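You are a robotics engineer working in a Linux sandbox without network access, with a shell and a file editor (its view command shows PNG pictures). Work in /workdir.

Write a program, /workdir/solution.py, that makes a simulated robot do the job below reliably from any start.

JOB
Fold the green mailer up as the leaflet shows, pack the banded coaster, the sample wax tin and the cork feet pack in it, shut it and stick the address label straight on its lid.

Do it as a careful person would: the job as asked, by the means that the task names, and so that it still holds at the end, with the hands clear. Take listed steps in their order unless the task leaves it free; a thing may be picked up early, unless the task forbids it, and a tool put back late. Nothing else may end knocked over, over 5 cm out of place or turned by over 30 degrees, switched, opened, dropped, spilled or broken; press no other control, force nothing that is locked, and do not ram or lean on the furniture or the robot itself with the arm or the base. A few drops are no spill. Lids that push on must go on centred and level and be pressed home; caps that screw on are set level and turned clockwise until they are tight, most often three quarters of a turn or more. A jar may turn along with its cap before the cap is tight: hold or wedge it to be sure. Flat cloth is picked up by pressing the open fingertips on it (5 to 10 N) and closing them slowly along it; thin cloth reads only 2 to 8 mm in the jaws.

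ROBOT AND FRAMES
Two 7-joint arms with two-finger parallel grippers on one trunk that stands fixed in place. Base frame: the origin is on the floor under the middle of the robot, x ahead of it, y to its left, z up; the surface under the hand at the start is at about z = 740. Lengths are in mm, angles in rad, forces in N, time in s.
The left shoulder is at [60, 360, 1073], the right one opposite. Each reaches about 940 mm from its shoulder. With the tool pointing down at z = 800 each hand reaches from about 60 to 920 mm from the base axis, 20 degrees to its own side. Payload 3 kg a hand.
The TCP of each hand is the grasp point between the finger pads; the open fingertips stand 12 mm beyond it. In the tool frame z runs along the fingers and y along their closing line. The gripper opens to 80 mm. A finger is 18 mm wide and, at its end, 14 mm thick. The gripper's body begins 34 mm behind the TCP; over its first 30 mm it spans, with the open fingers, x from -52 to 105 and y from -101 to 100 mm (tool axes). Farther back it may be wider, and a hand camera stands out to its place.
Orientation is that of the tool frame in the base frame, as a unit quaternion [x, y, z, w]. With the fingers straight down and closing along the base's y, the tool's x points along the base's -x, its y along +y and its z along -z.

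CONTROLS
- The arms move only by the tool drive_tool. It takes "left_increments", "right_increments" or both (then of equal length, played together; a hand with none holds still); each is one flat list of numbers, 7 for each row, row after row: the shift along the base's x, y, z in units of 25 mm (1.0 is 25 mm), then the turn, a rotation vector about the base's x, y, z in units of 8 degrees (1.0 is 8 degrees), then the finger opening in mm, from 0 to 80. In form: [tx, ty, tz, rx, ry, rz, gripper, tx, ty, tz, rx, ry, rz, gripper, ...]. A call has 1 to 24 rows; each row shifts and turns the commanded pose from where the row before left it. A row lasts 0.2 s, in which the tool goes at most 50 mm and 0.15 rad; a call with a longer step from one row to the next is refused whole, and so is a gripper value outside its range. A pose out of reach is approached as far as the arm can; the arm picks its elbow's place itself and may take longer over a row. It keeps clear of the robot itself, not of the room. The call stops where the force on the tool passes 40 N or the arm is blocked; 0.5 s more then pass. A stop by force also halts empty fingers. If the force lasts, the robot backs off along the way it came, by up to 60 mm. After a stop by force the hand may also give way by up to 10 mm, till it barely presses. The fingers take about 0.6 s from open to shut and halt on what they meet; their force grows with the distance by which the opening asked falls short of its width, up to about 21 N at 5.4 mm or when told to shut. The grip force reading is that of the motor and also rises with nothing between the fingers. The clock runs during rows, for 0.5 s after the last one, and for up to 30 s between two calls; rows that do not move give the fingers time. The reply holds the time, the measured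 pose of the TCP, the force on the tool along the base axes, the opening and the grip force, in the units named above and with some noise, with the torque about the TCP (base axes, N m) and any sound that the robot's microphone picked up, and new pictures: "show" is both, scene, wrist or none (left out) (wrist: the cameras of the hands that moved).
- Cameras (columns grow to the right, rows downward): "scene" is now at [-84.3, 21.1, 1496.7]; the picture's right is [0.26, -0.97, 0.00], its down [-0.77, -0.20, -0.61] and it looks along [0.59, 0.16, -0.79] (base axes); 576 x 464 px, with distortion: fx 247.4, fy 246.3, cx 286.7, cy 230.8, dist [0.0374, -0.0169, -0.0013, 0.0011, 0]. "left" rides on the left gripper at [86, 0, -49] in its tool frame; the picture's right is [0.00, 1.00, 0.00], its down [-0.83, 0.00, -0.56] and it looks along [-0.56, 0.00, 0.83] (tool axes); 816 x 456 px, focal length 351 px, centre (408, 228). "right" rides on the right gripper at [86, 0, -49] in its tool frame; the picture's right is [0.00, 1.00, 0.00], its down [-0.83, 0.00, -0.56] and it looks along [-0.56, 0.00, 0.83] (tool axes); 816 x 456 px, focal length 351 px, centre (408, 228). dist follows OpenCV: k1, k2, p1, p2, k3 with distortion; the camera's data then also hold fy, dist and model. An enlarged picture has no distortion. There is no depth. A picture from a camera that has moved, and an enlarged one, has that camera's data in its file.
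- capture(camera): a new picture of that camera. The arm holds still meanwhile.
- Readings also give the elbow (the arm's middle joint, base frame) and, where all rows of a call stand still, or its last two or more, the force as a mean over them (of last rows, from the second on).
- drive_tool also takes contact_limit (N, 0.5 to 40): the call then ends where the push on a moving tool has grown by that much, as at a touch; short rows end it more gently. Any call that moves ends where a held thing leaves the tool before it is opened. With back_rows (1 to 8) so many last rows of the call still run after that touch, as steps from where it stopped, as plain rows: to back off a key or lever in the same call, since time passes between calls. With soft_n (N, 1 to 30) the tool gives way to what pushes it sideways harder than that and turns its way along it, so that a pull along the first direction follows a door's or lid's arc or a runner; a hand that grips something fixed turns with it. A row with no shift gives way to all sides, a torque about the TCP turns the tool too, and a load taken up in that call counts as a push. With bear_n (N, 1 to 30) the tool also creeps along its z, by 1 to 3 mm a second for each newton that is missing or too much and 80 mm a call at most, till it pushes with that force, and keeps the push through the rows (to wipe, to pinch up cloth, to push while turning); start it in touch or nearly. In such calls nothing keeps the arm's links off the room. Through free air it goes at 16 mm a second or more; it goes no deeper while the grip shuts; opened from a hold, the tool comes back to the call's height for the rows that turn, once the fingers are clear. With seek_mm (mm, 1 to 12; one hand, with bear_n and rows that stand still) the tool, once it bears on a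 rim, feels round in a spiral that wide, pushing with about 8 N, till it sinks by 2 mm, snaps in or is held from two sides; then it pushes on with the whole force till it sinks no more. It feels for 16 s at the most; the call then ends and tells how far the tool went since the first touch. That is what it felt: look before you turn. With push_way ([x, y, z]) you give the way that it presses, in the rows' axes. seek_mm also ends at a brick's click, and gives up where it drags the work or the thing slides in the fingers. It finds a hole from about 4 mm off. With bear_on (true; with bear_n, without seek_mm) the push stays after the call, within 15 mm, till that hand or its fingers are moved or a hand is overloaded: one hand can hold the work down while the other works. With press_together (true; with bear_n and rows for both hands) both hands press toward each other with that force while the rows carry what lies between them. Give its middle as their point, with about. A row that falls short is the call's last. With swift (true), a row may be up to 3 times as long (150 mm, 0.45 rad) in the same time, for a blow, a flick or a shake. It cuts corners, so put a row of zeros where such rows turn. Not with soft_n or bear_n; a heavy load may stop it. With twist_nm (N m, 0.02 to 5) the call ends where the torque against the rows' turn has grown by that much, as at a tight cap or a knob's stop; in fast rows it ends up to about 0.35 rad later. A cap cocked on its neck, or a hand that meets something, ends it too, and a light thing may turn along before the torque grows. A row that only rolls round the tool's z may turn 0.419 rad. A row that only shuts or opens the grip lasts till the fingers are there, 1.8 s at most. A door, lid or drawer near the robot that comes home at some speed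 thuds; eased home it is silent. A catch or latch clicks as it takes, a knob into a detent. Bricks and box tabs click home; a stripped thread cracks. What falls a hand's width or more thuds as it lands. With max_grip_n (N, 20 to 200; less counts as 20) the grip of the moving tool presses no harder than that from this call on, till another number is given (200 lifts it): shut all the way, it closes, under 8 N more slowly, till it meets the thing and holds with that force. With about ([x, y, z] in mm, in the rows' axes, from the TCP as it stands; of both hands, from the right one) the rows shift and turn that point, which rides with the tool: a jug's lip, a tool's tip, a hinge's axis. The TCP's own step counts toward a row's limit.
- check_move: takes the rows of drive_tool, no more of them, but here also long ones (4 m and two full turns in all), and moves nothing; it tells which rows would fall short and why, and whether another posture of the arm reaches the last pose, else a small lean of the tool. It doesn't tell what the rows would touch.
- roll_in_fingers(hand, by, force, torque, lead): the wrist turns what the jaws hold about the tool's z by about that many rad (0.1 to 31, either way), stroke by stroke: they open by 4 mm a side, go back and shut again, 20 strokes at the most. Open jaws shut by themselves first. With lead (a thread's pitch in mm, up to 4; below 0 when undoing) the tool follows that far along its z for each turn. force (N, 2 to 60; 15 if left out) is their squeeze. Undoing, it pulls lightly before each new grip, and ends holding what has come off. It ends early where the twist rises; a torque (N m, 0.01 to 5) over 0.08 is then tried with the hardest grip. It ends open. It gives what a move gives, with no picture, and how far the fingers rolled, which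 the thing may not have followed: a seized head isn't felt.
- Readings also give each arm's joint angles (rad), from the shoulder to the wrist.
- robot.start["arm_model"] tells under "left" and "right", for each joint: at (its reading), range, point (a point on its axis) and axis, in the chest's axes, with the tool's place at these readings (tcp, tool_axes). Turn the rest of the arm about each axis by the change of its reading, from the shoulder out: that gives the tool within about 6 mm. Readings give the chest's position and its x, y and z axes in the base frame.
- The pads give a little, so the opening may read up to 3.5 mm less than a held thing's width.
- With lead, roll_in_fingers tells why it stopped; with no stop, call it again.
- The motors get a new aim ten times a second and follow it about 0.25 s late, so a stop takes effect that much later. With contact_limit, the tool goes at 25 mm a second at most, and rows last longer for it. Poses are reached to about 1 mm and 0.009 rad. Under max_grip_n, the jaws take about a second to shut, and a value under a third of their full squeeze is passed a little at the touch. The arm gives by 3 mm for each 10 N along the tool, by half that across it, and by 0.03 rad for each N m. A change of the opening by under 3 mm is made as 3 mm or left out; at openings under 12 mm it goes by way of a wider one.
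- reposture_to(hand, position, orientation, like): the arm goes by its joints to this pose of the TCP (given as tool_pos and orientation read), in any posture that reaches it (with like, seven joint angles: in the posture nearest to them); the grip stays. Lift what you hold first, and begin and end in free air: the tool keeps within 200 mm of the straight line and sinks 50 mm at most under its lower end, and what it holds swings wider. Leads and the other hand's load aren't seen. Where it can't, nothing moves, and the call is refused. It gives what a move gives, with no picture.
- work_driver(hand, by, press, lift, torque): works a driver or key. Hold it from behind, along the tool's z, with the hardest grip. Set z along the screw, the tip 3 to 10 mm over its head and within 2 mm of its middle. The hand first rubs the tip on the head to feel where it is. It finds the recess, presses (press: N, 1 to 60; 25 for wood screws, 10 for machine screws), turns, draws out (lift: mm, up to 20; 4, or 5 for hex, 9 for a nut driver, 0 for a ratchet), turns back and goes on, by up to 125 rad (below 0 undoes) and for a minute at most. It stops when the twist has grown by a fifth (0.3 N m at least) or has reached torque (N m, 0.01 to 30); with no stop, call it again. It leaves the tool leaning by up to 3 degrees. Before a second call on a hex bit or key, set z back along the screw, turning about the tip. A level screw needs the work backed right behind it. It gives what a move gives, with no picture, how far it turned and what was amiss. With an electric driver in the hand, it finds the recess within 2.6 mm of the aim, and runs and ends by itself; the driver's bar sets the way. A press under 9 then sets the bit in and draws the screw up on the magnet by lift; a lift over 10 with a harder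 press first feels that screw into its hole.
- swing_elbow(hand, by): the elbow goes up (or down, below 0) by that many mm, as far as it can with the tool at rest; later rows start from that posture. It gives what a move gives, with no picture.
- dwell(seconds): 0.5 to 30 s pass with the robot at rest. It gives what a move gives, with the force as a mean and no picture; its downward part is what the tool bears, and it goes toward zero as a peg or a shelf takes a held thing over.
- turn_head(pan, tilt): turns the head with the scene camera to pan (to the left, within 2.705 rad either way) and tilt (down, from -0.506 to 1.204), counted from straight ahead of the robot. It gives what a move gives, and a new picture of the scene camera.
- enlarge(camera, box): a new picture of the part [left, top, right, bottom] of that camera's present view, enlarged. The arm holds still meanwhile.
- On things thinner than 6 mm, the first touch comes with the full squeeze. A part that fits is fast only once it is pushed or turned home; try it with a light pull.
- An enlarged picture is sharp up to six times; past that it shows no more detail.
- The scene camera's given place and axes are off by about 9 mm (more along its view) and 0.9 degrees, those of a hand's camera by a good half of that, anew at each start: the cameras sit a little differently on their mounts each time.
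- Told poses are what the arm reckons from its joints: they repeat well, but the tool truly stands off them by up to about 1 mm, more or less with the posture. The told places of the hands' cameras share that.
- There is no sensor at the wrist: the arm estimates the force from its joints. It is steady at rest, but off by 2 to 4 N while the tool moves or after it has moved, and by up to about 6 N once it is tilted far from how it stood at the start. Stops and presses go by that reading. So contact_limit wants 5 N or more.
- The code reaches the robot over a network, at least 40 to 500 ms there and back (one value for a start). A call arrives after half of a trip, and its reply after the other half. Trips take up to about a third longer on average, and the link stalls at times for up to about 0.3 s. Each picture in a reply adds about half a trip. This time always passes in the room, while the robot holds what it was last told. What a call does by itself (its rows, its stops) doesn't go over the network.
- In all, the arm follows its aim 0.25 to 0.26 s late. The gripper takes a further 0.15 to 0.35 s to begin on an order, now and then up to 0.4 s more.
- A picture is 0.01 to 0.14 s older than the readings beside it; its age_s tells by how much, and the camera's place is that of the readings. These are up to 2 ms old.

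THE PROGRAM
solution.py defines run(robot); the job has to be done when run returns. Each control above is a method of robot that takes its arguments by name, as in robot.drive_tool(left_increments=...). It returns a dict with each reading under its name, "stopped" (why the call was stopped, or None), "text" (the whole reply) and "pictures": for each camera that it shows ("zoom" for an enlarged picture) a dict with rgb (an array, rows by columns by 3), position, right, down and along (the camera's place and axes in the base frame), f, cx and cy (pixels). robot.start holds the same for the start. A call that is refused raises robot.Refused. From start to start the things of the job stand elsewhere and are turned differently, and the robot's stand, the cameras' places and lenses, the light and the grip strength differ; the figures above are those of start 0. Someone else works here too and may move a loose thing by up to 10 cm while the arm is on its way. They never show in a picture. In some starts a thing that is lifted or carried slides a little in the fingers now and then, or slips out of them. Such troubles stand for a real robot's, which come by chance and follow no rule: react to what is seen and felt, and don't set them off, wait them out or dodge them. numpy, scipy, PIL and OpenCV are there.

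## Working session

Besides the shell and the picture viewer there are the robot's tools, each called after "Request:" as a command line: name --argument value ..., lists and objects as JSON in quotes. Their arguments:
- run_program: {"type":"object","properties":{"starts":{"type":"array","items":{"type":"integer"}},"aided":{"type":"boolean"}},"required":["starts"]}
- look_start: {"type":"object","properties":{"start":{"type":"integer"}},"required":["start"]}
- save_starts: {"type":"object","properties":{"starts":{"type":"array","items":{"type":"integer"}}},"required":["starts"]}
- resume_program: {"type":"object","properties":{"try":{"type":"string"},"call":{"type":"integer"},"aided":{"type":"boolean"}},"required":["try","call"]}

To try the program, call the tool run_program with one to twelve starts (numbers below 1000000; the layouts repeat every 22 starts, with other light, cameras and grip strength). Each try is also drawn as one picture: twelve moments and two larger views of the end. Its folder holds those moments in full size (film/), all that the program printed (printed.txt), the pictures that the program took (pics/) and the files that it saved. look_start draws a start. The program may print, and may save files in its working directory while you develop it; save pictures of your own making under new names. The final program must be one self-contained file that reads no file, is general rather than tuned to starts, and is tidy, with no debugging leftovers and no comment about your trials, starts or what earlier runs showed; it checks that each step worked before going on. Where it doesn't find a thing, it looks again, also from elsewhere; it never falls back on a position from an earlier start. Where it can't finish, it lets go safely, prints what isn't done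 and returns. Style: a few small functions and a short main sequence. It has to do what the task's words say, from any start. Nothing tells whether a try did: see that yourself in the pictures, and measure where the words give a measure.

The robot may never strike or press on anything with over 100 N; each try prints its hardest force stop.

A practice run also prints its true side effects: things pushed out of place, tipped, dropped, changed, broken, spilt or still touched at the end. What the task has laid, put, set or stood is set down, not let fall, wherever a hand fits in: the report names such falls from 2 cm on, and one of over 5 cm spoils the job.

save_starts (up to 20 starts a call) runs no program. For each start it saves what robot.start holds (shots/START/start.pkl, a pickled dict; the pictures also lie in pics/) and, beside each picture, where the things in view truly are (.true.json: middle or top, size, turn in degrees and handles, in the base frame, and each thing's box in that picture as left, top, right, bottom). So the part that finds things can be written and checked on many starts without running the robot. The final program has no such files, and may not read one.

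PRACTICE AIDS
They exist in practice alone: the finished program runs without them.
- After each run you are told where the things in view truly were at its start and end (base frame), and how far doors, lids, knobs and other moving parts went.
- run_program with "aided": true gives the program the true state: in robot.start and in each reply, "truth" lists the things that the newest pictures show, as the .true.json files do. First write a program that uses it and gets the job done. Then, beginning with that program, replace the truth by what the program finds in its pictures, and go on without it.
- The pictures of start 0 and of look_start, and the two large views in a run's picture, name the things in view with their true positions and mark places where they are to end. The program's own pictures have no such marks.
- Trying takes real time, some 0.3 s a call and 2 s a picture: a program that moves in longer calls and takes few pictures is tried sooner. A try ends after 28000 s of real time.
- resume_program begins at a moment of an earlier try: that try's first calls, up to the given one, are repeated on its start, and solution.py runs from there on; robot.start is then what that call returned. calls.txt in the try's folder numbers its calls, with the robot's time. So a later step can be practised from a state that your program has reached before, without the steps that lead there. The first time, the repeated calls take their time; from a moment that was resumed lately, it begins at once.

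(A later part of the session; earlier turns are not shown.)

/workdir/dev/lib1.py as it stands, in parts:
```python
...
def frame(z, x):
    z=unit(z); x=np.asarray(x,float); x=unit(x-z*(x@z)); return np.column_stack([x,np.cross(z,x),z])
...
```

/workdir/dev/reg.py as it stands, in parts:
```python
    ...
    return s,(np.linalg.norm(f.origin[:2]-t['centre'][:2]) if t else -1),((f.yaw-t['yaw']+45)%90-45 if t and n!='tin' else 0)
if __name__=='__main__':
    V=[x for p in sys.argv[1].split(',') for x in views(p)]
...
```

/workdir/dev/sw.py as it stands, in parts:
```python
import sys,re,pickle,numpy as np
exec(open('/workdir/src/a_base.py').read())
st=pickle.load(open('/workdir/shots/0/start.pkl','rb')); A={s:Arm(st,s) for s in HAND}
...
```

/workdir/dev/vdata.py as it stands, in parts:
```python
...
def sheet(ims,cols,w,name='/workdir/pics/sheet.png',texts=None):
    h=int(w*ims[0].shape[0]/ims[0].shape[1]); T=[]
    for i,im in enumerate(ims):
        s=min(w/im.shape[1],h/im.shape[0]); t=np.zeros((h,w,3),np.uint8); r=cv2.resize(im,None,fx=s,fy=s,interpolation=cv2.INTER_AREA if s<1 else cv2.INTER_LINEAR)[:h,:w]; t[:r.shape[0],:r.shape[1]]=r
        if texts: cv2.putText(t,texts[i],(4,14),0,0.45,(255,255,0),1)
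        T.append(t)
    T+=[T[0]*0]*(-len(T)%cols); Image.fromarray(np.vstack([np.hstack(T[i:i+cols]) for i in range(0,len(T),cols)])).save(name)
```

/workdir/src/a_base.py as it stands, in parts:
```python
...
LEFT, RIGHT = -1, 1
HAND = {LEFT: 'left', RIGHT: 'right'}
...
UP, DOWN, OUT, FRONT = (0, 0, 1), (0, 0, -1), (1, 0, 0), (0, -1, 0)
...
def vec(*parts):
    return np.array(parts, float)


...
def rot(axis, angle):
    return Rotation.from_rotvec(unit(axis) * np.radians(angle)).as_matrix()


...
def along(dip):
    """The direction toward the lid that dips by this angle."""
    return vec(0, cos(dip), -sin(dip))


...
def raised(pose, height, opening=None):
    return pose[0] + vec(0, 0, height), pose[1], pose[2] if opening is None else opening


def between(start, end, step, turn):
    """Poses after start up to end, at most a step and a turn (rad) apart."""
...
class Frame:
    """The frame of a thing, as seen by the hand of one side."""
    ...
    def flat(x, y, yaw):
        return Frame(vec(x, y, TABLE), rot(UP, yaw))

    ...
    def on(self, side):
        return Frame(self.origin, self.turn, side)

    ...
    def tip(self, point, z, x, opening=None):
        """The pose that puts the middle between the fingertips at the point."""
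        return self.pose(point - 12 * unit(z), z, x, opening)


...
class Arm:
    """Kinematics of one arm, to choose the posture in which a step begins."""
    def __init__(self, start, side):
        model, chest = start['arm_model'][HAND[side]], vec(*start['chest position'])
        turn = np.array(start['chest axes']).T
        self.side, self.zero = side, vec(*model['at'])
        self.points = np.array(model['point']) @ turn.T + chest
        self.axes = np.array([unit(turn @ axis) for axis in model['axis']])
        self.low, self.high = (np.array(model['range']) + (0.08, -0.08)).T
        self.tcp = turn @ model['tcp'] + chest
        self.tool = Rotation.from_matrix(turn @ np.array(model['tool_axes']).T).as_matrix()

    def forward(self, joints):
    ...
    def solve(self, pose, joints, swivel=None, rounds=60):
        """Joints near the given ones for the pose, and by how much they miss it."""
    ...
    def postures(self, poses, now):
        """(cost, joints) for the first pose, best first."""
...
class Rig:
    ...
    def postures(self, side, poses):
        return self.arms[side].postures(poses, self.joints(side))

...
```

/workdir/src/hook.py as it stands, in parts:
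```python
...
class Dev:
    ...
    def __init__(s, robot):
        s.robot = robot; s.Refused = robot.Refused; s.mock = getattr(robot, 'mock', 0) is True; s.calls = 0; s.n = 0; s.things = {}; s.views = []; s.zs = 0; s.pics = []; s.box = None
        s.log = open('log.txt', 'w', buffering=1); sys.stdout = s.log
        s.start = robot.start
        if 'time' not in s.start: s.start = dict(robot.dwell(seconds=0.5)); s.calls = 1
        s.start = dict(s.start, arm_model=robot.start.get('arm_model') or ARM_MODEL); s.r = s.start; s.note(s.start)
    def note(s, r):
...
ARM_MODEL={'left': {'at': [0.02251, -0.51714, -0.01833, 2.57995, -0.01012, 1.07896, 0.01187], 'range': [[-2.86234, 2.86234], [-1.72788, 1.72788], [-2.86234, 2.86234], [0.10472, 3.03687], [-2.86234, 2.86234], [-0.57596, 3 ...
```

View /workdir/pics/sheet.png

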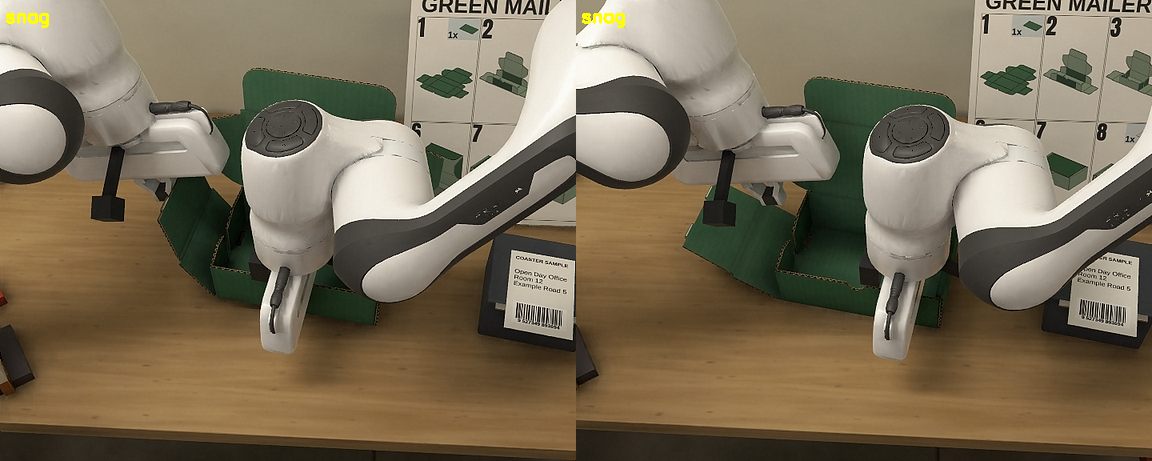

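```bash
cd /workdir; grep -E "^[~#@](41[4-9]|42[0-9]|46[0-9]) |SNAG 4" runs/145_start179/log.txt | cut -c1-300 | head -40; echo; grep -E "^[~#@](5[4-9]|6[0-9]|7[0-9]) |SNAG" runs/145_start180/log.txt | cut -f1 | cut -c1-220; ls runs/145_start179; python3 -c "
from PIL import Image
import glob
fs=sorted(glob.glob('runs/145_start179/z*.png'))
ims=[Image.open(f) for f in (fs[-6],fs[-2])]
w,h=ims[0].size; s=Image.new('RGB',(2*w,h))
for i,m in enumerate(ims): s.paste(m,(i*w,0))
s.save('pics/sheet.png'); print(s.size)"
```

```text
@414 stick_label/take_label find label [ 557.2 -418. ] -112 err [ 2.2 -1. ] -0.5 score [0.86]
~416 stick_label/take_label:7  L [-6 -1 -1] 35.5 R [-1  1  3] 60.2 	 [0.372, 0.894, 0.867, 1.363, -1.55, 0.309, -3.355] [0.466, -1.115, -0.794, 2.532, -0.696, 1.567, -0.243]
~417 stick_label/take_label:7  L [-5 -2  0] 35.5 R [-2  2  1] 60.2 	 [0.517, 1.265, 0.703, 1.114, -2.244, 0.202, -2.773] [0.466, -1.115, -0.794, 2.534, -0.696, 1.567, -0.243]
#418 NOTE stick_label/take_label:8 ['the left forearm leant on something, up to 44 N', 'hardest press of base, trunk or arm so far: 43 N', 'stopped in row 5 (left hand): the arm was blocked (forearm on something outside); the commanded pose is now the measured one']
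#418 stick_label/take_label:8 | BW=91.1 FW=89.3 L=91.1 RIW=88.2 RLW=91.8 ROW=89.6 RWT=91.2 TF=88.6 | [488, -79, 741] -86.0 0 L [-5 -3 -1] 35.5 R [-1  0  1] 60.2 	 [0.614, 1.428, 0.691, 0.84, -1.958, 0.15, -3.1] [0.466, -1.115, -0.794, 2.532, -0.696, 1.567, -0.243]
SNAG 421 a move was stopped: stopped in row 5 (left hand): the arm was blocked (forearm on something outside); the commanded pose is now the measured one | BW=91 FW=89.3 LLW=90.2 LWT=89.3 L=91.1 ROW=89.6 RWT=91.2 TF=88.5 | [488, -79, 741] -86.0 0 L [-5 -3 -1] 35.5 R [-1  0  1] 60.2
#423 NOTE let_go:10 ['the left forearm leant on something, up to 7 N', 'hardest press of base, trunk or arm so far: 43 N']
~423 let_go:10  L [-4 -2 -2] 49.6 R [-1  2  0] 60.2 	 [0.48, 1.152, 0.691, 1.239, -2.34, 0.216, -2.625] [0.466, -1.114, -0.794, 2.532, -0.696, 1.567, -0.243]
#424 NOTE let_go:11 ['hardest press of base, trunk or arm so far: 43 N']
~424 let_go:11  L [-4 -3 -1] 49.6 R [-1  1  0] 60.2 	 [0.405, 0.791, 0.737, 1.433, -1.536, 0.215, -3.26] [0.466, -1.114, -0.794, 2.532, -0.696, 1.567, -0.243]
#425 NOTE let_go:13 ['hardest press of base, trunk or arm so far: 43 N']
~425 let_go:13  L [0 0 0] 49.6 R [-1  2 -1] 60.2 	 [-2.447, 1.335, 2.285, 2.501, -0.848, 1.768, -0.073] [0.466, -1.114, -0.794, 2.532, -0.696, 1.567, -0.243]
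#426 NOTE let_go:13 ['hardest press of base, trunk or arm so far: 43 N']
~426 let_go:13  L [1 0 0] 49.6 R [-1  2 -1] 60.2 	 [-2.445, 1.335, 2.285, 2.501, -0.848, 1.768, -0.073] [0.466, -1.114, -0.794, 2.532, -0.696, 1.567, -0.243]
@426  locate at [488.73, -79.19, -85.75] err [ 0.2 -0.3  0.2] mis 21 FW=88 BW=89 L=91 TF=89 LLW=90 RLW=92  
@427 stick_label locate at [488.75, -78.7, -85.68] err [-0.3 -0.2  0.3] mis 21 FW=88 BW=89 L=91 TF=89 LLW=90 RLW=92  
@427 stick_label label_on_lid None score [0.01]
@429 stick_label/take_label find label [ 557.2 -418. ] -112 err [ 2.2 -1. ] -0.5 score [0.86]
SNAG 436 a move was stopped: stopped in row 5 (left hand): the arm was blocked (forearm on something outside); the commanded pose is now the measured one | BW=90.8 FW=89.3 LLW=90.1 LWT=89.3 L=91.3 ROW=89.6 RWT=91.1 TF=88.3 | [478, -89, 741] -81.0 0 L [-5 -3 -3] 35.5 R [-1  3  0] 60.2
SNAG 451 a move was stopped: stopped in row 5 (left hand): the arm was blocked (forearm on something outside); the commanded pose is now the measured one | BW=90.7 FW=89.3 LFE=89.6 LLW=90.1 LWT=89.2 L=91.4 ROW=89.6 RWT=91 TF=88.2 | [466, -101, 741] -77.0 0 L [-4 -1  0] 35.5 R [-1  2  0] 60.2
#461 NOTE stick_label/take_label:7 ['hardest press of base, trunk or arm so far: 44 N']
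~461 stick_label/take_label:7  L [-5 -1 -1] 49.6 R [-3  3 -1] 60.2 	 [0.49, 0.874, 0.805, 1.286, -1.644, 0.532, -3.084] [0.464, -1.114, -0.794, 2.534, -0.695, 1.567, -0.243]
#462 NOTE stick_label/take_label:7 ['hardest press of base, trunk or arm so far: 44 N']
~462 stick_label/take_label:7  L [-5 -1 -1] 35.5 R [-1  3 -2] 60.2 	 [0.641, 1.204, 0.586, 1.117, -2.115, 0.415, -2.62] [0.464, -1.114, -0.794, 2.534, -0.695, 1.567, -0.243]
#463 NOTE stick_label/take_label:8 ['hardest press of base, trunk or arm so far: 44 N']
~463 stick_label/take_label:8  L [-6 -1 -1] 35.5 R [-2  1 -1] 60.2 	 [0.71, 1.422, 0.621, 0.791, -1.958, 0.368, -2.882] [0.464, -1.114, -0.794, 2.534, -0.695, 1.567, -0.243]
#464 NOTE stick_label/take_label:9 ['the left forearm leant on something, up to 18 N', 'hardest press of base, trunk or arm so far: 44 N']
~464 stick_label/take_label:9  L [-14  -6  -1] 7.1 R [-1  1  0] 60.2 	 [0.717, 1.421, 0.613, 0.785, -1.977, 0.367, -2.866] [0.464, -1.114, -0.794, 2.534, -0.695, 1.567, -0.243]
#465 NOTE stick_label/take_label:10 ['the left forearm leant on something, up to 15 N', 'hardest press of base, trunk or arm so far: 44 N']
~465 stick_label/take_label:10  L [-5 -2 -2] 0.2 R [-2  1  0] 60.2 	 [0.677, 1.321, 0.632, 0.874, -1.881, 0.386, -2.941] [0.464, -1.114, -0.794, 2.534, -0.695, 1.567, -0.243]
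#466 NOTE stick_label/take_label:11 ['hardest press of base, trunk or arm so far: 44 N']
~466 stick_label/take_label:11  L [-5 -1 -1] 0.2 R [-3  3 -1] 60.2 	 [0.602, 1.147, 0.726, 1.019, -1.756, 0.461, -3.075] [0.464, -1.112, -0.794, 2.534, -0.695, 1.567, -0.243]
#467 NOTE stick_label/over_mailer:3 ['hardest press of base, trunk or arm so far: 44 N']
~467 stick_label/over_mailer:3  L [-3 -2 -1] 0.2 R [-2  4 -1] 60.2 	 [0.571, 1.025, 0.805, 1.04, -1.555, 0.543, -3.276] [0.464, -1.112, -0.794, 2.534, -0.695, 1.566, -0.243]
#468 NOTE stick_label/over_mailer:3 ['hardest press of base, trunk or arm so far: 44 N']
~468 stick_label/over_mailer:3  L [-3 -1  0] 0.2 R [-2  3 -1] 60.2 	 [-0.684, 0.771, 1.703, 2.251, -1.74, 0.85, -2.704] [0.464, -1.112, -0.794, 2.534, -0.695, 1.567, -0.243]
#469 NOTE stick_label/over_mailer:3 ['hardest press of base, trunk or arm so far: 44 N']
~469 stick_label/over_mailer:3  L [-5  0 -1] 0.2 R [-1  3 -1] 60.2 	 [-0.482, 0.846, 1.396, 2.274, -2.077, 0.831, -2.445] [0.464, -1.112, -0.794, 2.534, -0.695, 1.566, -0.243]
@469 stick_label/over_mailer locate at [471.0, -98.07, -76.95] err [0.9 1.1 0.2] mis 0 FW90 BW91 L92 TF88 LLW90 RLW92  

~54 raise_walls/raise_back:6  L [-1 -3 26] 0.0 R [  1 -12   4] 71.4 
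~55 raise_walls/raise_back:6  L [-1 -2 25] 0.0 R [  1 -14   4] 71.7 
#56 NOTE raise_walls/raise_back:6 ['stopped in row 2 (left hand): the force on the tool passed its limit at 40 N (the readings are from after the stop); the commanded pose is now the measured one']
#56 raise_walls/raise_back:6 |  | [393, 53, 742] -81.0 0 L [ 0 -2  7] 0.0 R [ 0  1 -2] 70.0 
SNAG 59 a move was stopped: stopped in row 2 (left hand): the force on the tool passed its limit at 40 N (the readings are from after the stop); the commanded pose is now the measured one |  | [393, 53, 742] -81.0 0 L [ 
~61 let_go:10  L [ 0 -1  1] 13.9 R [ 0  1 -2] 70.0 
~62 let_go:11  L [ 1 -1  2] 13.9 R [ 0  1 -3] 70.0 
~63 let_go:10  L [0 0 1] 13.9 R [ 0  1 -3] 79.9 
~64 let_go:11  L [0 0 1] 13.9 R [-1  2  0] 79.9 
~65 let_go:13  L [ 0 -1  0] 13.9 R [0 1 0] 79.9 
~66 let_go:13  L [ 0 -1  2] 13.9 R [-2  2 -1] 79.9 
@66  locate at [392.01, 52.45, -80.47] err [ 0.5 -0.1  0.5] mis 0  
@68 raise_walls find coaster [401.2 389.7] -67 err [9.2 2.7] -3.0 score [0.76]
@69 raise_walls find tin [553.5 412.8] -90 err [ 0.5 -0.2] -11.0 score [0.63]
@70 raise_walls find cork [515.3 296.5] -89 err [ 0.3 -0.5] 0.5 score [0.76]
~72 raise_walls/raise_back:2  L [ 0 -1  2] 13.9 R [ 0  1 -1] 79.9 
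~73 raise_walls/raise_back:2  L [1 0 2] 0.0 R [ 0  1 -1] 79.9 
~74 raise_walls/raise_back:3  L [ 1 -1  0] 0.0 R [-1  4  0] 79.9 
~75 raise_walls/raise_back:3  L [ 1 -2  1] 0.0 R [1 2 0] 70.0 
@75 raise_walls/raise_back locate at [391.88, 52.51, -80.53] err [ 0.3 -0.2  0. ] mis 0  
~79 raise_walls/raise_back:6  L [ 1 -2  0] 0.0 R [0 2 0] 70.0 
calls.txt
film
film.png
log.txt
pics
printed.txt
solution.py
views.pkl
z01.png
z02.png
z03.png
z04.png
z05.png
z06.png
z07.png
(1152, 461)
```

View /workdir/pics/sheet.png

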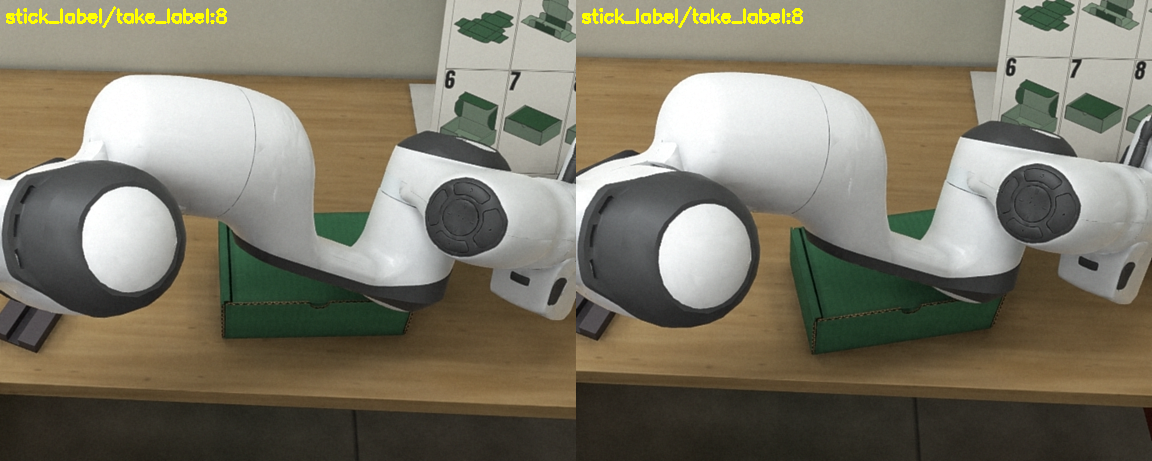

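```bash
cd /workdir; cat dev/reg.py | head -30; cat > dev/bulge.py <<'EOF'
import sys,glob,re,pickle,ast
ns={}
exec(open('/workdir/src/a_base.py').read(),ns); globals().update(ns)
line=[l for l in open('/workdir/src/hook.py') if l.startswith('ARM_MODEL')][0]; exec(line)
start={'arm_model':ARM_MODEL,'chest position':[0,0.2,1073],'chest axes':np.eye(3).tolist()}
arms={s:Arm(start,s) for s in HAND}
np.set_printoptions(precision=2,suppress=True,linewidth=200)
if __name__=='__main__':
  for f in sorted(glob.glob('/workdir/runs/1[2-9]*/log.txt')):
    for l in open(f):
        if 'take_label:8' in l and '\t' in l:
            q=np.array(ast.literal_eval('['+l.split('\t')[1].strip().replace('] [','],[')+']')[0])
            p,d,t,R=arms[LEFT].forward(q)
            print(f.split('/')[-2],int(f.split('start')[1].split('/')[0])%22,q,'wrist',p[5].round(),'a6',d[5],'elbow',p[3].round(), 'low+ %.0f low- %.0f'%((p[5]+100*d[5])[2]-50,(p[5]-100*d[5])[2]-50))
EOF
python3 dev/bulge.py
```

```text
"""reg.py PATTERN fn name: replay logged looks with the present code"""
import sys; sys.path.insert(0,'/workdir/dev')
from vdata import *
from rp import *
np.set_printoptions(precision=2,suppress=True,linewidth=200)
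KEY=dict(coaster='coaster stand', tin='sample wax tin', cork='cork feet pack', label='address label')
def mk(x,i=0):
    c,p=x['pics'][i]; return View(dec(p),c,{a:vec(*b) for a,b in x['before']['errors'].items()})
def rep(x):
    n=x['args'][0]; look=LOOKS[n]; t=x['things'].get(KEY.get(n))
    if x['fn']=='refine': f,s=spot(mk(x),look._replace(swing=min(18,look.swing)),Frame.flat(*x['args'][1]),20)
    else: f,s=spot(mk(x),look,Frame.flat(540,-330 if n=='label' else 330,-90),380)
    return s,(np.linalg.norm(f.origin[:2]-t['centre'][:2]) if t else -1),((f.yaw-t['yaw']+45)%90-45 if t and n!='tin' else 0)
if __name__=='__main__':
    V=[x for p in sys.argv[1].split(',') for x in views(p)]
    for fn in sys.argv[2].split(','):
      for n in sys.argv[3].split(','):
        seen=set(); out=[]
        for x in V:
            if x['fn']==fn and x['args'][0]==n and x['run'] not in seen:
                seen.add(x['run']); out.append('%s:%.2f/%.0f/%.0f'%(x['run'][-2:],*rep(x)))
        print(fn,n,' '.join(out))
129_start25 3 [ 0.65  1.41  0.62  0.84 -1.96  0.13 -3.03] wrist [ 481. -188.  925.] a6 [ 0.48 -0.3   0.82] elbow [ 288.  127. 1058.] low+ 957 low- 792
129_start28 6 [ 0.39  1.18  0.96  1.66 -2.46  0.88 -2.43] wrist [ 323. -165.  965.] a6 [ 0.14 -0.58  0.8 ] elbow [ 321.  181. 1151.] low+ 996 low- 835
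129_start33 11 [ 0.46  1.42  0.9   1.07 -2.31  0.27 -2.95] wrist [ 466. -175.  929.] a6 [ 0.4  -0.36  0.84] elbow [ 318.  160. 1072.] low+ 963 low- 795
130_start44 0 [ 0.06  0.95  1.02  2.19 -2.64  0.9  -2.21] wrist [301. -34. 979.] a6 [-0.08 -0.69  0.72] elbow [ 337.  273. 1222.] low+ 1001 low- 857
130_start45 1 [ 0.53  1.14  0.94  1.63 -2.24  1.19 -2.29] wrist [ 259. -199.  976.] a6 [ 0.24 -0.61  0.76] elbow [ 291.  147. 1160.] low+ 1001 low- 850
130_start48 4 [ 0.15  1.35  1.08  1.63 -2.66  0.44 -2.79] wrist [ 408. -113.  939.] a6 [ 0.22 -0.48  0.85] elbow [ 362.  240. 1103.] low+ 974 low- 804
130_start49 5 [ 0.87  1.47  0.6   0.66 -1.87  0.38 -2.94] wrist [ 391. -259.  932.] a6 [ 0.46 -0.27  0.84] elbow [ 230.   84. 1037.] low+ 967 low- 798
130_start54 10 [ 0.69  1.32  0.82  1.09 -2.15  0.95 -2.54] wrist [ 357. -247.  962.] a6 [ 0.37 -0.42  0.83] elbow [ 269.  111. 1098.] low+ 995 low- 829
131_start66 0 [ 0.05  0.95  1.03  2.19 -2.65  0.92 -2.22] wrist [301. -34. 981.] a6 [-0.08 -0.69  0.72] elbow [ 338.  274. 1222.] low+ 1003 low- 858
131_start67 1 [ 0.53  1.14  0.94  1.64 -2.24  1.19 -2.29] wrist [ 260. -198.  976.] a6 [ 0.24 -0.61  0.75] elbow [ 292.  147. 1160.] low+ 1001 low- 850
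131_start68 2 [ 0.23  1.14  1.01  1.84 -2.55  0.88 -2.4 ] wrist [ 332. -116.  967.] a6 [ 0.1  -0.6   0.79] elbow [ 342.  223. 1164.] low+ 996 low- 838
131_start69 3 [ 0.66  1.4   0.6   0.84 -1.97  0.13 -3.  ] wrist [ 481. -189.  927.] a6 [ 0.45 -0.31  0.83] elbow [ 287.  126. 1060.] low+ 960 low- 793
131_start70 4 [ 0.14  1.36  1.1   1.63 -2.67  0.45 -2.8 ] wrist [ 408. -112.  939.] a6 [ 0.22 -0.47  0.86] elbow [ 364.  243. 1101.] low+ 974 low- 803
131_start71 5 [ 0.96  1.46  0.34  0.61 -1.6   0.3  -2.96] wrist [ 394. -259.  930.] a6 [ 0.48 -0.25  0.84] elbow [ 221.   79. 1031.] low+ 964 low- 796
131_start72 6 [ 0.39  1.17  0.96  1.66 -2.45  0.88 -2.43] wrist [ 323. -165.  966.] a6 [ 0.14 -0.58  0.8 ] elbow [ 321.  181. 1152.] low+ 996 low- 836
131_start73 7 [ 0.62  1.2   0.88  1.38 -2.07  1.33 -2.29] wrist [ 301. -232.  977.] a6 [ 0.41 -0.51  0.75] elbow [ 278.  126. 1137.] low+ 1002 low- 851
131_start74 8 [ 0.3   1.4   1.04  1.38 -2.54  0.3  -2.92] wrist [ 422. -156.  933.] a6 [ 0.3  -0.44  0.85] elbow [ 342.  197. 1087.] low+ 968 low- 799
131_start75 9 [ 0.48  1.19  0.9   1.48 -2.26  1.04 -2.39] wrist [ 345. -193.  972.] a6 [ 0.29 -0.54  0.79] elbow [ 307.  158. 1143.] low+ 1001 low- 843
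131_start76 10 [ 0.69  1.32  0.82  1.08 -2.15  0.94 -2.54] wrist [ 359. -247.  960.] a6 [ 0.37 -0.42  0.83] elbow [ 270.  111. 1097.] low+ 993 low- 827
131_start77 11 [ 0.46  1.41  0.91  1.07 -2.32  0.28 -2.94] wrist [ 466. -177.  932.] a6 [ 0.4  -0.36  0.85] elbow [ 317.  159. 1072.] low+ 966 low- 797
132_start88 0 [ 0.07  0.95  1.02  2.19 -2.64  0.91 -2.21] wrist [300. -35. 979.] a6 [-0.08 -0.69  0.72] elbow [ 337.  271. 1222.] low+ 1001 low- 857
132_start89 1 [ 0.53  1.13  0.94  1.64 -2.24  1.19 -2.29] wrist [ 261. -198.  978.] a6 [ 0.23 -0.61  0.76] elbow [ 291.  148. 1163.] low+ 1004 low- 853
132_start90 2 [ 0.23  1.14  1.01  1.84 -2.55  0.88 -2.4 ] wrist [ 332. -115.  967.] a6 [ 0.1  -0.6   0.79] elbow [ 342.  224. 1164.] low+ 996 low- 837
132_start91 3 [ 0.64  1.42  0.64  0.84 -1.97  0.13 -3.04] wrist [ 482. -186.  921.] a6 [ 0.49 -0.3   0.82] elbow [ 290.  129. 1056.] low+ 953 low- 789
132_start92 4 [ 0.14  1.35  1.09  1.64 -2.66  0.45 -2.79] wrist [ 408. -112.  940.] a6 [ 0.22 -0.47  0.85] elbow [ 363.  243. 1104.] low+ 976 low- 805
132_start93 5 [ 0.97  1.45  0.34  0.62 -1.62  0.31 -2.94] wrist [ 389. -261.  932.] a6 [ 0.46 -0.27  0.85] elbow [ 220.   78. 1035.] low+ 966 low- 797
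132_start94 6 [ 0.39  1.17  0.96  1.65 -2.46  0.88 -2.43] wrist [ 324. -166.  968.] a6 [ 0.13 -0.58  0.8 ] elbow [ 321.  181. 1153.] low+ 999 low- 838
132_start95 7 [ 0.62  1.21  0.88  1.38 -2.08  1.32 -2.29] wrist [ 301. -232.  976.] a6 [ 0.41 -0.51  0.75] elbow [ 278.  126. 1137.] low+ 1001 low- 851
132_start96 8 [ 0.3   1.4   1.04  1.39 -2.53  0.3  -2.92] wrist [ 422. -155.  932.] a6 [ 0.3  -0.44  0.85] elbow [ 342.  197. 1087.] low+ 966 low- 797
132_start97 9 [ 0.48  1.2   0.9   1.47 -2.26  1.04 -2.4 ] wrist [ 346. -194.  969.] a6 [ 0.3  -0.53  0.79] elbow [ 307.  157. 1141.] low+ 998 low- 840
132_start98 10 [ 0.69  1.32  0.83  1.09 -2.16  0.95 -2.53] wrist [ 351. -249.  958.] a6 [ 0.37 -0.42  0.83] elbow [ 268.  109. 1096.] low+ 991 low- 826
132_start99 11 [ 0.46  1.41  0.9   1.08 -2.31  0.28 -2.94] wrist [ 463. -176.  929.] a6 [ 0.4  -0.37  0.84] elbow [ 318.  159. 1072.] low+ 963 low- 795
133_start111 1 [ 0.53  1.14  0.94  1.64 -2.24  1.19 -2.29] wrist [ 258. -197.  976.] a6 [ 0.24 -0.61  0.75] elbow [ 292.  148. 1161.] low+ 1002 low- 851
133_start112 2 [ 0.23  1.14  1.01  1.84 -2.54  0.89 -2.4 ] wrist [ 330. -117.  968.] a6 [ 0.11 -0.6   0.79] elbow [ 341.  222. 1165.] low+ 997 low- 838
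133_start118 8 [ 0.31  1.4   1.04  1.37 -2.54  0.31 -2.91] wrist [ 422. -158.  934.] a6 [ 0.29 -0.44  0.85] elbow [ 341.  194. 1087.] low+ 969 low- 799
133_start119 9 [ 0.48  1.19  0.9   1.47 -2.27  1.05 -2.39] wrist [ 345. -193.  970.] a6 [ 0.29 -0.54  0.79] elbow [ 307.  158. 1142.] low+ 999 low- 841
135_start134 2 [ 0.23  1.15  1.01  1.83 -2.54  0.88 -2.4 ] wrist [ 333. -117.  963.] a6 [ 0.12 -0.6   0.79] elbow [ 343.  222. 1161.] low+ 992 low- 834
136_start132 0 [ 0.06  0.96  1.02  2.18 -2.65  0.89 -2.21] wrist [307. -34. 976.] a6 [-0.07 -0.69  0.72] elbow [ 340.  274. 1218.] low+ 998 low- 853
136_start139 7 [ 0.62  1.22  0.87  1.36 -2.07  1.31 -2.28] wrist [ 306. -232.  972.] a6 [ 0.42 -0.51  0.75] elbow [ 279.  126. 1133.] low+ 997 low- 847
136_start157 3 [ 0.65  1.41  0.62  0.83 -1.93  0.15 -3.05] wrist [ 482. -188.  926.] a6 [ 0.5  -0.28  0.82] elbow [ 288.  127. 1058.] low+ 958 low- 794
136_start160 6 [ 0.39  1.19  0.96  1.63 -2.44  0.86 -2.44] wrist [ 330. -166.  961.] a6 [ 0.16 -0.58  0.8 ] elbow [ 322.  180. 1146.] low+ 991 low- 831
136_start164 10 [ 0.69  1.34  0.83  1.07 -2.15  0.94 -2.54] wrist [ 359. -247.  954.] a6 [ 0.38 -0.42  0.83] elbow [ 269.  110. 1092.] low+ 987 low- 822
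145_start176 0 [ 0.06  0.96  1.02  2.17 -2.64  0.9  -2.21] wrist [306. -35. 976.] a6 [-0.06 -0.69  0.72] elbow [ 339.  272. 1218.] low+ 998 low- 854
145_start177 1 [ 0.52  1.15  0.94  1.64 -2.24  1.18 -2.29] wrist [ 265. -196.  972.] a6 [ 0.25 -0.61  0.75] elbow [ 294.  149. 1158.] low+ 997 low- 847
145_start178 2 [ 0.23  1.16  1.01  1.82 -2.54  0.86 -2.41] wrist [ 338. -117.  963.] a6 [ 0.11 -0.6   0.79] elbow [ 343.  222. 1160.] low+ 992 low- 834
145_start179 3 [ 0.61  1.43  0.69  0.84 -1.96  0.15 -3.1 ] wrist [ 486. -184.  924.] a6 [ 0.53 -0.25  0.81] elbow [ 293.  132. 1055.] low+ 955 low- 793
145_start179 3 [ 0.62  1.43  0.68  0.83 -1.92  0.15 -3.12] wrist [ 486. -185.  924.] a6 [ 0.55 -0.24  0.8 ] elbow [ 291.  130. 1054.] low+ 954 low- 794
145_start179 3 [ 0.67  1.43  0.61  0.79 -1.83  0.14 -3.14] wrist [ 484. -190.  923.] a6 [ 0.57 -0.21  0.79] elbow [ 284.  123. 1050.] low+ 952 low- 794
145_start179 3 [ 0.71  1.42  0.62  0.79 -1.96  0.37 -2.88] wrist [ 458. -210.  929.] a6 [ 0.46 -0.3   0.84] elbow [ 273.  114. 1053.] low+ 963 low- 795
145_start180 4 [ 0.16  1.36  1.08  1.61 -2.64  0.43 -2.81] wrist [ 412. -114.  935.] a6 [ 0.24 -0.48  0.85] elbow [ 362.  239. 1100.] low+ 969 low- 800
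145_start181 5 [ 0.87  1.49  0.63  0.65 -1.86  0.4  -2.97] wrist [ 391. -257.  924.] a6 [ 0.5  -0.26  0.83] elbow [ 230.   85. 1031.] low+ 956 low- 791
```

```bash
cd /workdir; cat > dev/bulge2.py <<'EOF'
import sys; sys.path.insert(0,'/workdir/dev')
from bulge import *
def pinch_pose(frame, point, dip, opening, sk):
    skew = rot(along(dip - 90), -sk)
    return frame.tip(point, skew @ along(dip), skew @ OUT, opening)
L={0:(408,-210,-100),1:(426,-325,-77),2:(445,-299,-97),3:(555,-417,-112),4:(443,-344,-120),5:(499,-471,-102),7:(470,-370,-68),11:(540,-400,-113), 98:(570,-490,-120), 99:(570,-490,-70)}
A=arms[LEFT]
for k,p in L.items():
    out=''
    for dip,sk in ((38,30),(46,30),(52,30),(52,22),(58,30)):
        pose=pinch_pose(Frame.flat(*p),vec(0,-45,80),dip,36,sk)
        q,miss=A.solve(pose,vec(0.5,1.3,0.8,1.2,-2.2,0.5,-2.8),50,200)
        P,d,t,R=A.forward(q); low=P[5]-100*d[5]
        out+=' | %d/%d low %.0f at %s r %.0f m%.0f'%(dip,sk,low[2]-50,low[:2].round().astype(int),np.linalg.norm(P[5]-P[1]),miss)
    print(k,out)
EOF
python3 dev/bulge2.py; grep -h "find label" runs/132_*/log.txt | cut -c1-90
```

```text
0  | 38/30 low 847 at [308  36] r 473 m0 | 46/30 low 856 at [316  35] r 484 m0 | 52/30 low 860 at [319  34] r 492 m0 | 52/22 low 877 at [288  18] r 492 m0 | 58/30 low 864 at [321  32] r 500 m0
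1  | 38/30 low 845 at [ 237 -138] r 603 m0 | 46/30 low 858 at [ 248 -135] r 604 m0 | 52/30 low 866 at [ 256 -133] r 606 m0 | 52/22 low 882 at [ 233 -159] r 619 m0 | 58/30 low 872 at [ 264 -132] r 607 m0
2  | 38/30 low 837 at [324 -58] r 563 m0 | 46/30 low 846 at [328 -59] r 571 m0 | 52/30 low 851 at [330 -61] r 577 m0 | 52/22 low 868 at [299 -79] r 579 m0 | 58/30 low 856 at [329 -63] r 582 m0
3  | 38/30 low 781 at [ 420 -161] r 705 m0 | 46/30 low 802 at [ 387 -180] r 702 m0 | 52/30 low 828 at [ 370 -195] r 700 m18 | 52/22 low 839 at [ 364 -203] r 701 m0 | 58/30 low 856 at [ 362 -212] r 700 m67
4  | 38/30 low 819 at [410 -70] r 612 m0 | 46/30 low 818 at [387 -70] r 617 m0 | 52/30 low 825 at [363 -75] r 617 m0 | 52/22 low 845 at [339 -85] r 608 m0 | 58/30 low 841 at [338 -84] r 613 m0
5  | 38/30 low 787 at [ 335 -236] r 716 m0 | 46/30 low 804 at [ 315 -249] r 717 m0 | 52/30 low 822 at [ 303 -262] r 718 m0 | 52/22 low 1232 at [-616  274] r 712 m1385 | 58/30 low 846 at [ 294 -277] r 719 m0
7  | 38/30 low 834 at [ 245 -219] r 674 m0 | 46/30 low 849 at [ 255 -215] r 672 m0 | 52/30 low 858 at [ 263 -212] r 671 m0 | 52/22 low 873 at [ 243 -244] r 687 m0 | 58/30 low 866 at [ 271 -209] r 671 m0
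11  | 38/30 low 790 at [ 431 -136] r 690 m0 | 46/30 low 803 at [ 396 -150] r 687 m0 | 52/30 low 824 at [ 375 -164] r 685 m0 | 52/22 low 839 at [ 366 -174] r 684 m0 | 58/30 low 851 at [ 362 -181] r 684 m29
98  | 38/30 low 956 at [352 286] r 239 m1106 | 46/30 low 995 at [392 299] r 400 m853 | 52/30 low 1042 at [ 249 -331] r 713 m337 | 52/22 low 1060 at [ 220 -339] r 715 m336 | 58/30 low 1057 at [ 240 -334] r 715 m331
99  | 38/30 low 915 at [ 310 -303] r 719 m227 | 46/30 low 946 at [ 326 -300] r 719 m254 | 52/30 low 962 at [ 334 -297] r 719 m265 | 52/22 low 1057 at [ 382 -275] r 717 m327 | 58/30 low 991 at [ 386 -276] r 718 m314
@112 take_label find label [ 408.  -210.3] -100 err [-0.  -0.3] 0.5 score [0.92]
@117 take_label find label [ 427.4 -325.2] -77 err [ 1.4 -0.2] -0.5 score [0.87]
@108 take_label find label [ 445.5 -298.5] -97 err [0.5 0.5] -0.5 score [0.9]
@111 take_label find label [ 555.6 -416. ] -112 err [0.6 1. ] -0.5 score [0.85]
@110 take_label find label [ 443.  -342.2] -120 err [-0.   0.8] -0.5 score [0.88]
@107 take_label find label [ 498.4 -471.5] -102 err [-0.6 -0.5] -0.5 score [0.91]
@110 take_label find label [ 444.4 -345.6] -95 err [-0.6  0.4] -0.5 score [0.89]
@139 take_label find label [ 499.3 -301. ] -59 err [0.3 1. ] -0.5 score [0.91]
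@116 take_label find label [ 442.9 -393.4] -124 err [-0.1  0.6] -0.5 score [0.86]
@110 take_label find label [ 515.8 -325.9] -77 err [-0.2 -1.9] -0.5 score [0.87]
@110 take_label find label [ 525.9 -385.9] -77 err [-1.1  0.1] 0.5 score [0.91]
@110 take_label find label [ 529.7 -404.3] -113 err [-1.3  0.7] 0.5 score [0.8]
```

```bash
cd /workdir; cat > dev/bulge2.py <<'EOF'
import sys; sys.path.insert(0,'/workdir/dev')
from bulge import *
def pinch_pose(frame, point, dip, opening, sk, away=0):
    skew = rot(along(dip - 90), -sk)
    return frame.tip(point- away * skew @ along(dip), skew @ along(dip), skew @ OUT, opening)
L=[(408,-210,-100),(426,-325,-77),(445,-299,-97),(555,-417,-112),(443,-344,-120),(499,-471,-102),(444,-345,-95),(499,-301,-59),(443,-393,-124),(516,-326,-77),(526,-386,-77),(530,-404,-113),(570,-490,-120),(570,-490,-65),(430,-490,-120),(430,-490,-65),(430,-420,-65)]
now={LEFT:vec(-2.447, 1.335, 2.285, 2.501, -0.848, 1.768, -0.073),RIGHT:vec(0.466, -1.115, -0.794, 2.532, -0.696, 1.567, -0.243)}
for k,p in enumerate(L):
    out=''
    for side,dip,sk in ((LEFT,38,30),(LEFT,46,30),(RIGHT,38,30),(RIGHT,46,30),(RIGHT,52,30),(RIGHT,46,45)):
        A=arms[side]; F=Frame.flat(*p).on(-side)
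        way=[pinch_pose(F,vec(0,-45,80),dip,36,sk,40),pinch_pose(F,vec(0,-45,80),dip,36,sk),pinch_pose(F,vec(0,-37,230),dip,36,sk)]
        f=A.postures([raised(way[0],230)]+way,now[side])
        if not f: out+=' |      none     '; continue
        q=f[0][1]
        for w in between(raised(way[0],230),way[0],60,.3)+way[1:2]: q,miss=A.solve(w,q)
        P,d,t,R=A.forward(q); low=P[5]-100*d[5]
        out+=' | %s c%4.0f low %.0f r%.0f'%(HAND[side][0],f[0][0],low[2]-50,np.linalg.norm(P[5]-P[1]))
    print('%2d'%k,p,out)
EOF
python3 dev/bulge2.py
```

```text
 0 (408, -210, -100)  | l c   5 low 854 r475 | l c   2 low 849 r481 |      none      |      none      |      none      |      none     
 1 (426, -325, -77)  | l c   3 low 843 r602 | l c   3 low 856 r603 |      none      |      none      |      none      | r c  63 low 782 r263
 2 (445, -299, -97)  | l c   3 low 831 r561 | l c   3 low 841 r568 |      none      |      none      |      none      |      none     
 3 (555, -417, -112)  | l c  10 low 785 r708 | l c  18 low 802 r702 | r c  26 low 900 r356 | r c 141 low 816 r274 | r c  89 low 827 r282 | r c  19 low 876 r311
 4 (443, -344, -120)  | l c   6 low 788 r601 | l c   3 low 806 r605 |      none      |      none      |      none      |      none     
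 5 (499, -471, -102)  | l c  13 low 789 r717 | l c  13 low 803 r717 |      none      | r c  24 low 834 r336 | r c  26 low 822 r280 | r c  13 low 775 r310
 6 (444, -345, -95)  | l c   3 low 828 r599 | l c   3 low 839 r606 |      none      |      none      |      none      |      none     
 7 (499, -301, -59)  | l c   3 low 845 r648 | l c   3 low 860 r644 | r c   7 low 910 r323 | r c   3 low 806 r323 | r c   2 low 824 r331 | r c   1 low 850 r354
 8 (443, -393, -124)  | l c   5 low 790 r648 | l c  14 low 805 r651 |      none      |      none      |      none      |      none     
 9 (516, -326, -77)  | l c   3 low 832 r634 | l c   3 low 845 r637 | r c  23 low 776 r318 | r c  16 low 820 r347 | r c  10 low 829 r333 | r c   3 low 902 r338
10 (526, -386, -77)  | l c   3 low 819 r686 | l c   3 low 833 r688 | r c  10 low 912 r327 | r c   4 low 802 r333 | r c   2 low 822 r340 | r c   1 low 847 r348
11 (530, -404, -113)  | l c   6 low 789 r687 | l c   8 low 803 r686 | r c  42 low 892 r328 |      none      |      none      |      none     
12 (570, -490, -120)  |      none      | l c  52 low 877 r714 | r c  24 low 910 r380 | r c 124 low 812 r301 | r c  72 low 825 r308 | r c  16 low 794 r318
13 (570, -490, -65)  |      none      |      none      | r c   1 low 838 r422 | r c   1 low 850 r425 | r c   1 low 861 r430 | r c   1 low 838 r484
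14 (430, -490, -120)  | l c  10 low 782 r710 | l c  18 low 803 r706 |      none      |      none      |      none      |      none     
15 (430, -490, -65)  |      none      |      none      | r c   1 low 829 r332 | r c   1 low 844 r332 | r c   1 low 857 r335 | r c   1 low 853 r389
16 (430, -420, -65)  | l c   9 low 822 r713 | l c   7 low 840 r709 | r c  14 low 801 r292 | r c  10 low 820 r296 | r c   7 low 835 r301 | r c   1 low 829 r341
```

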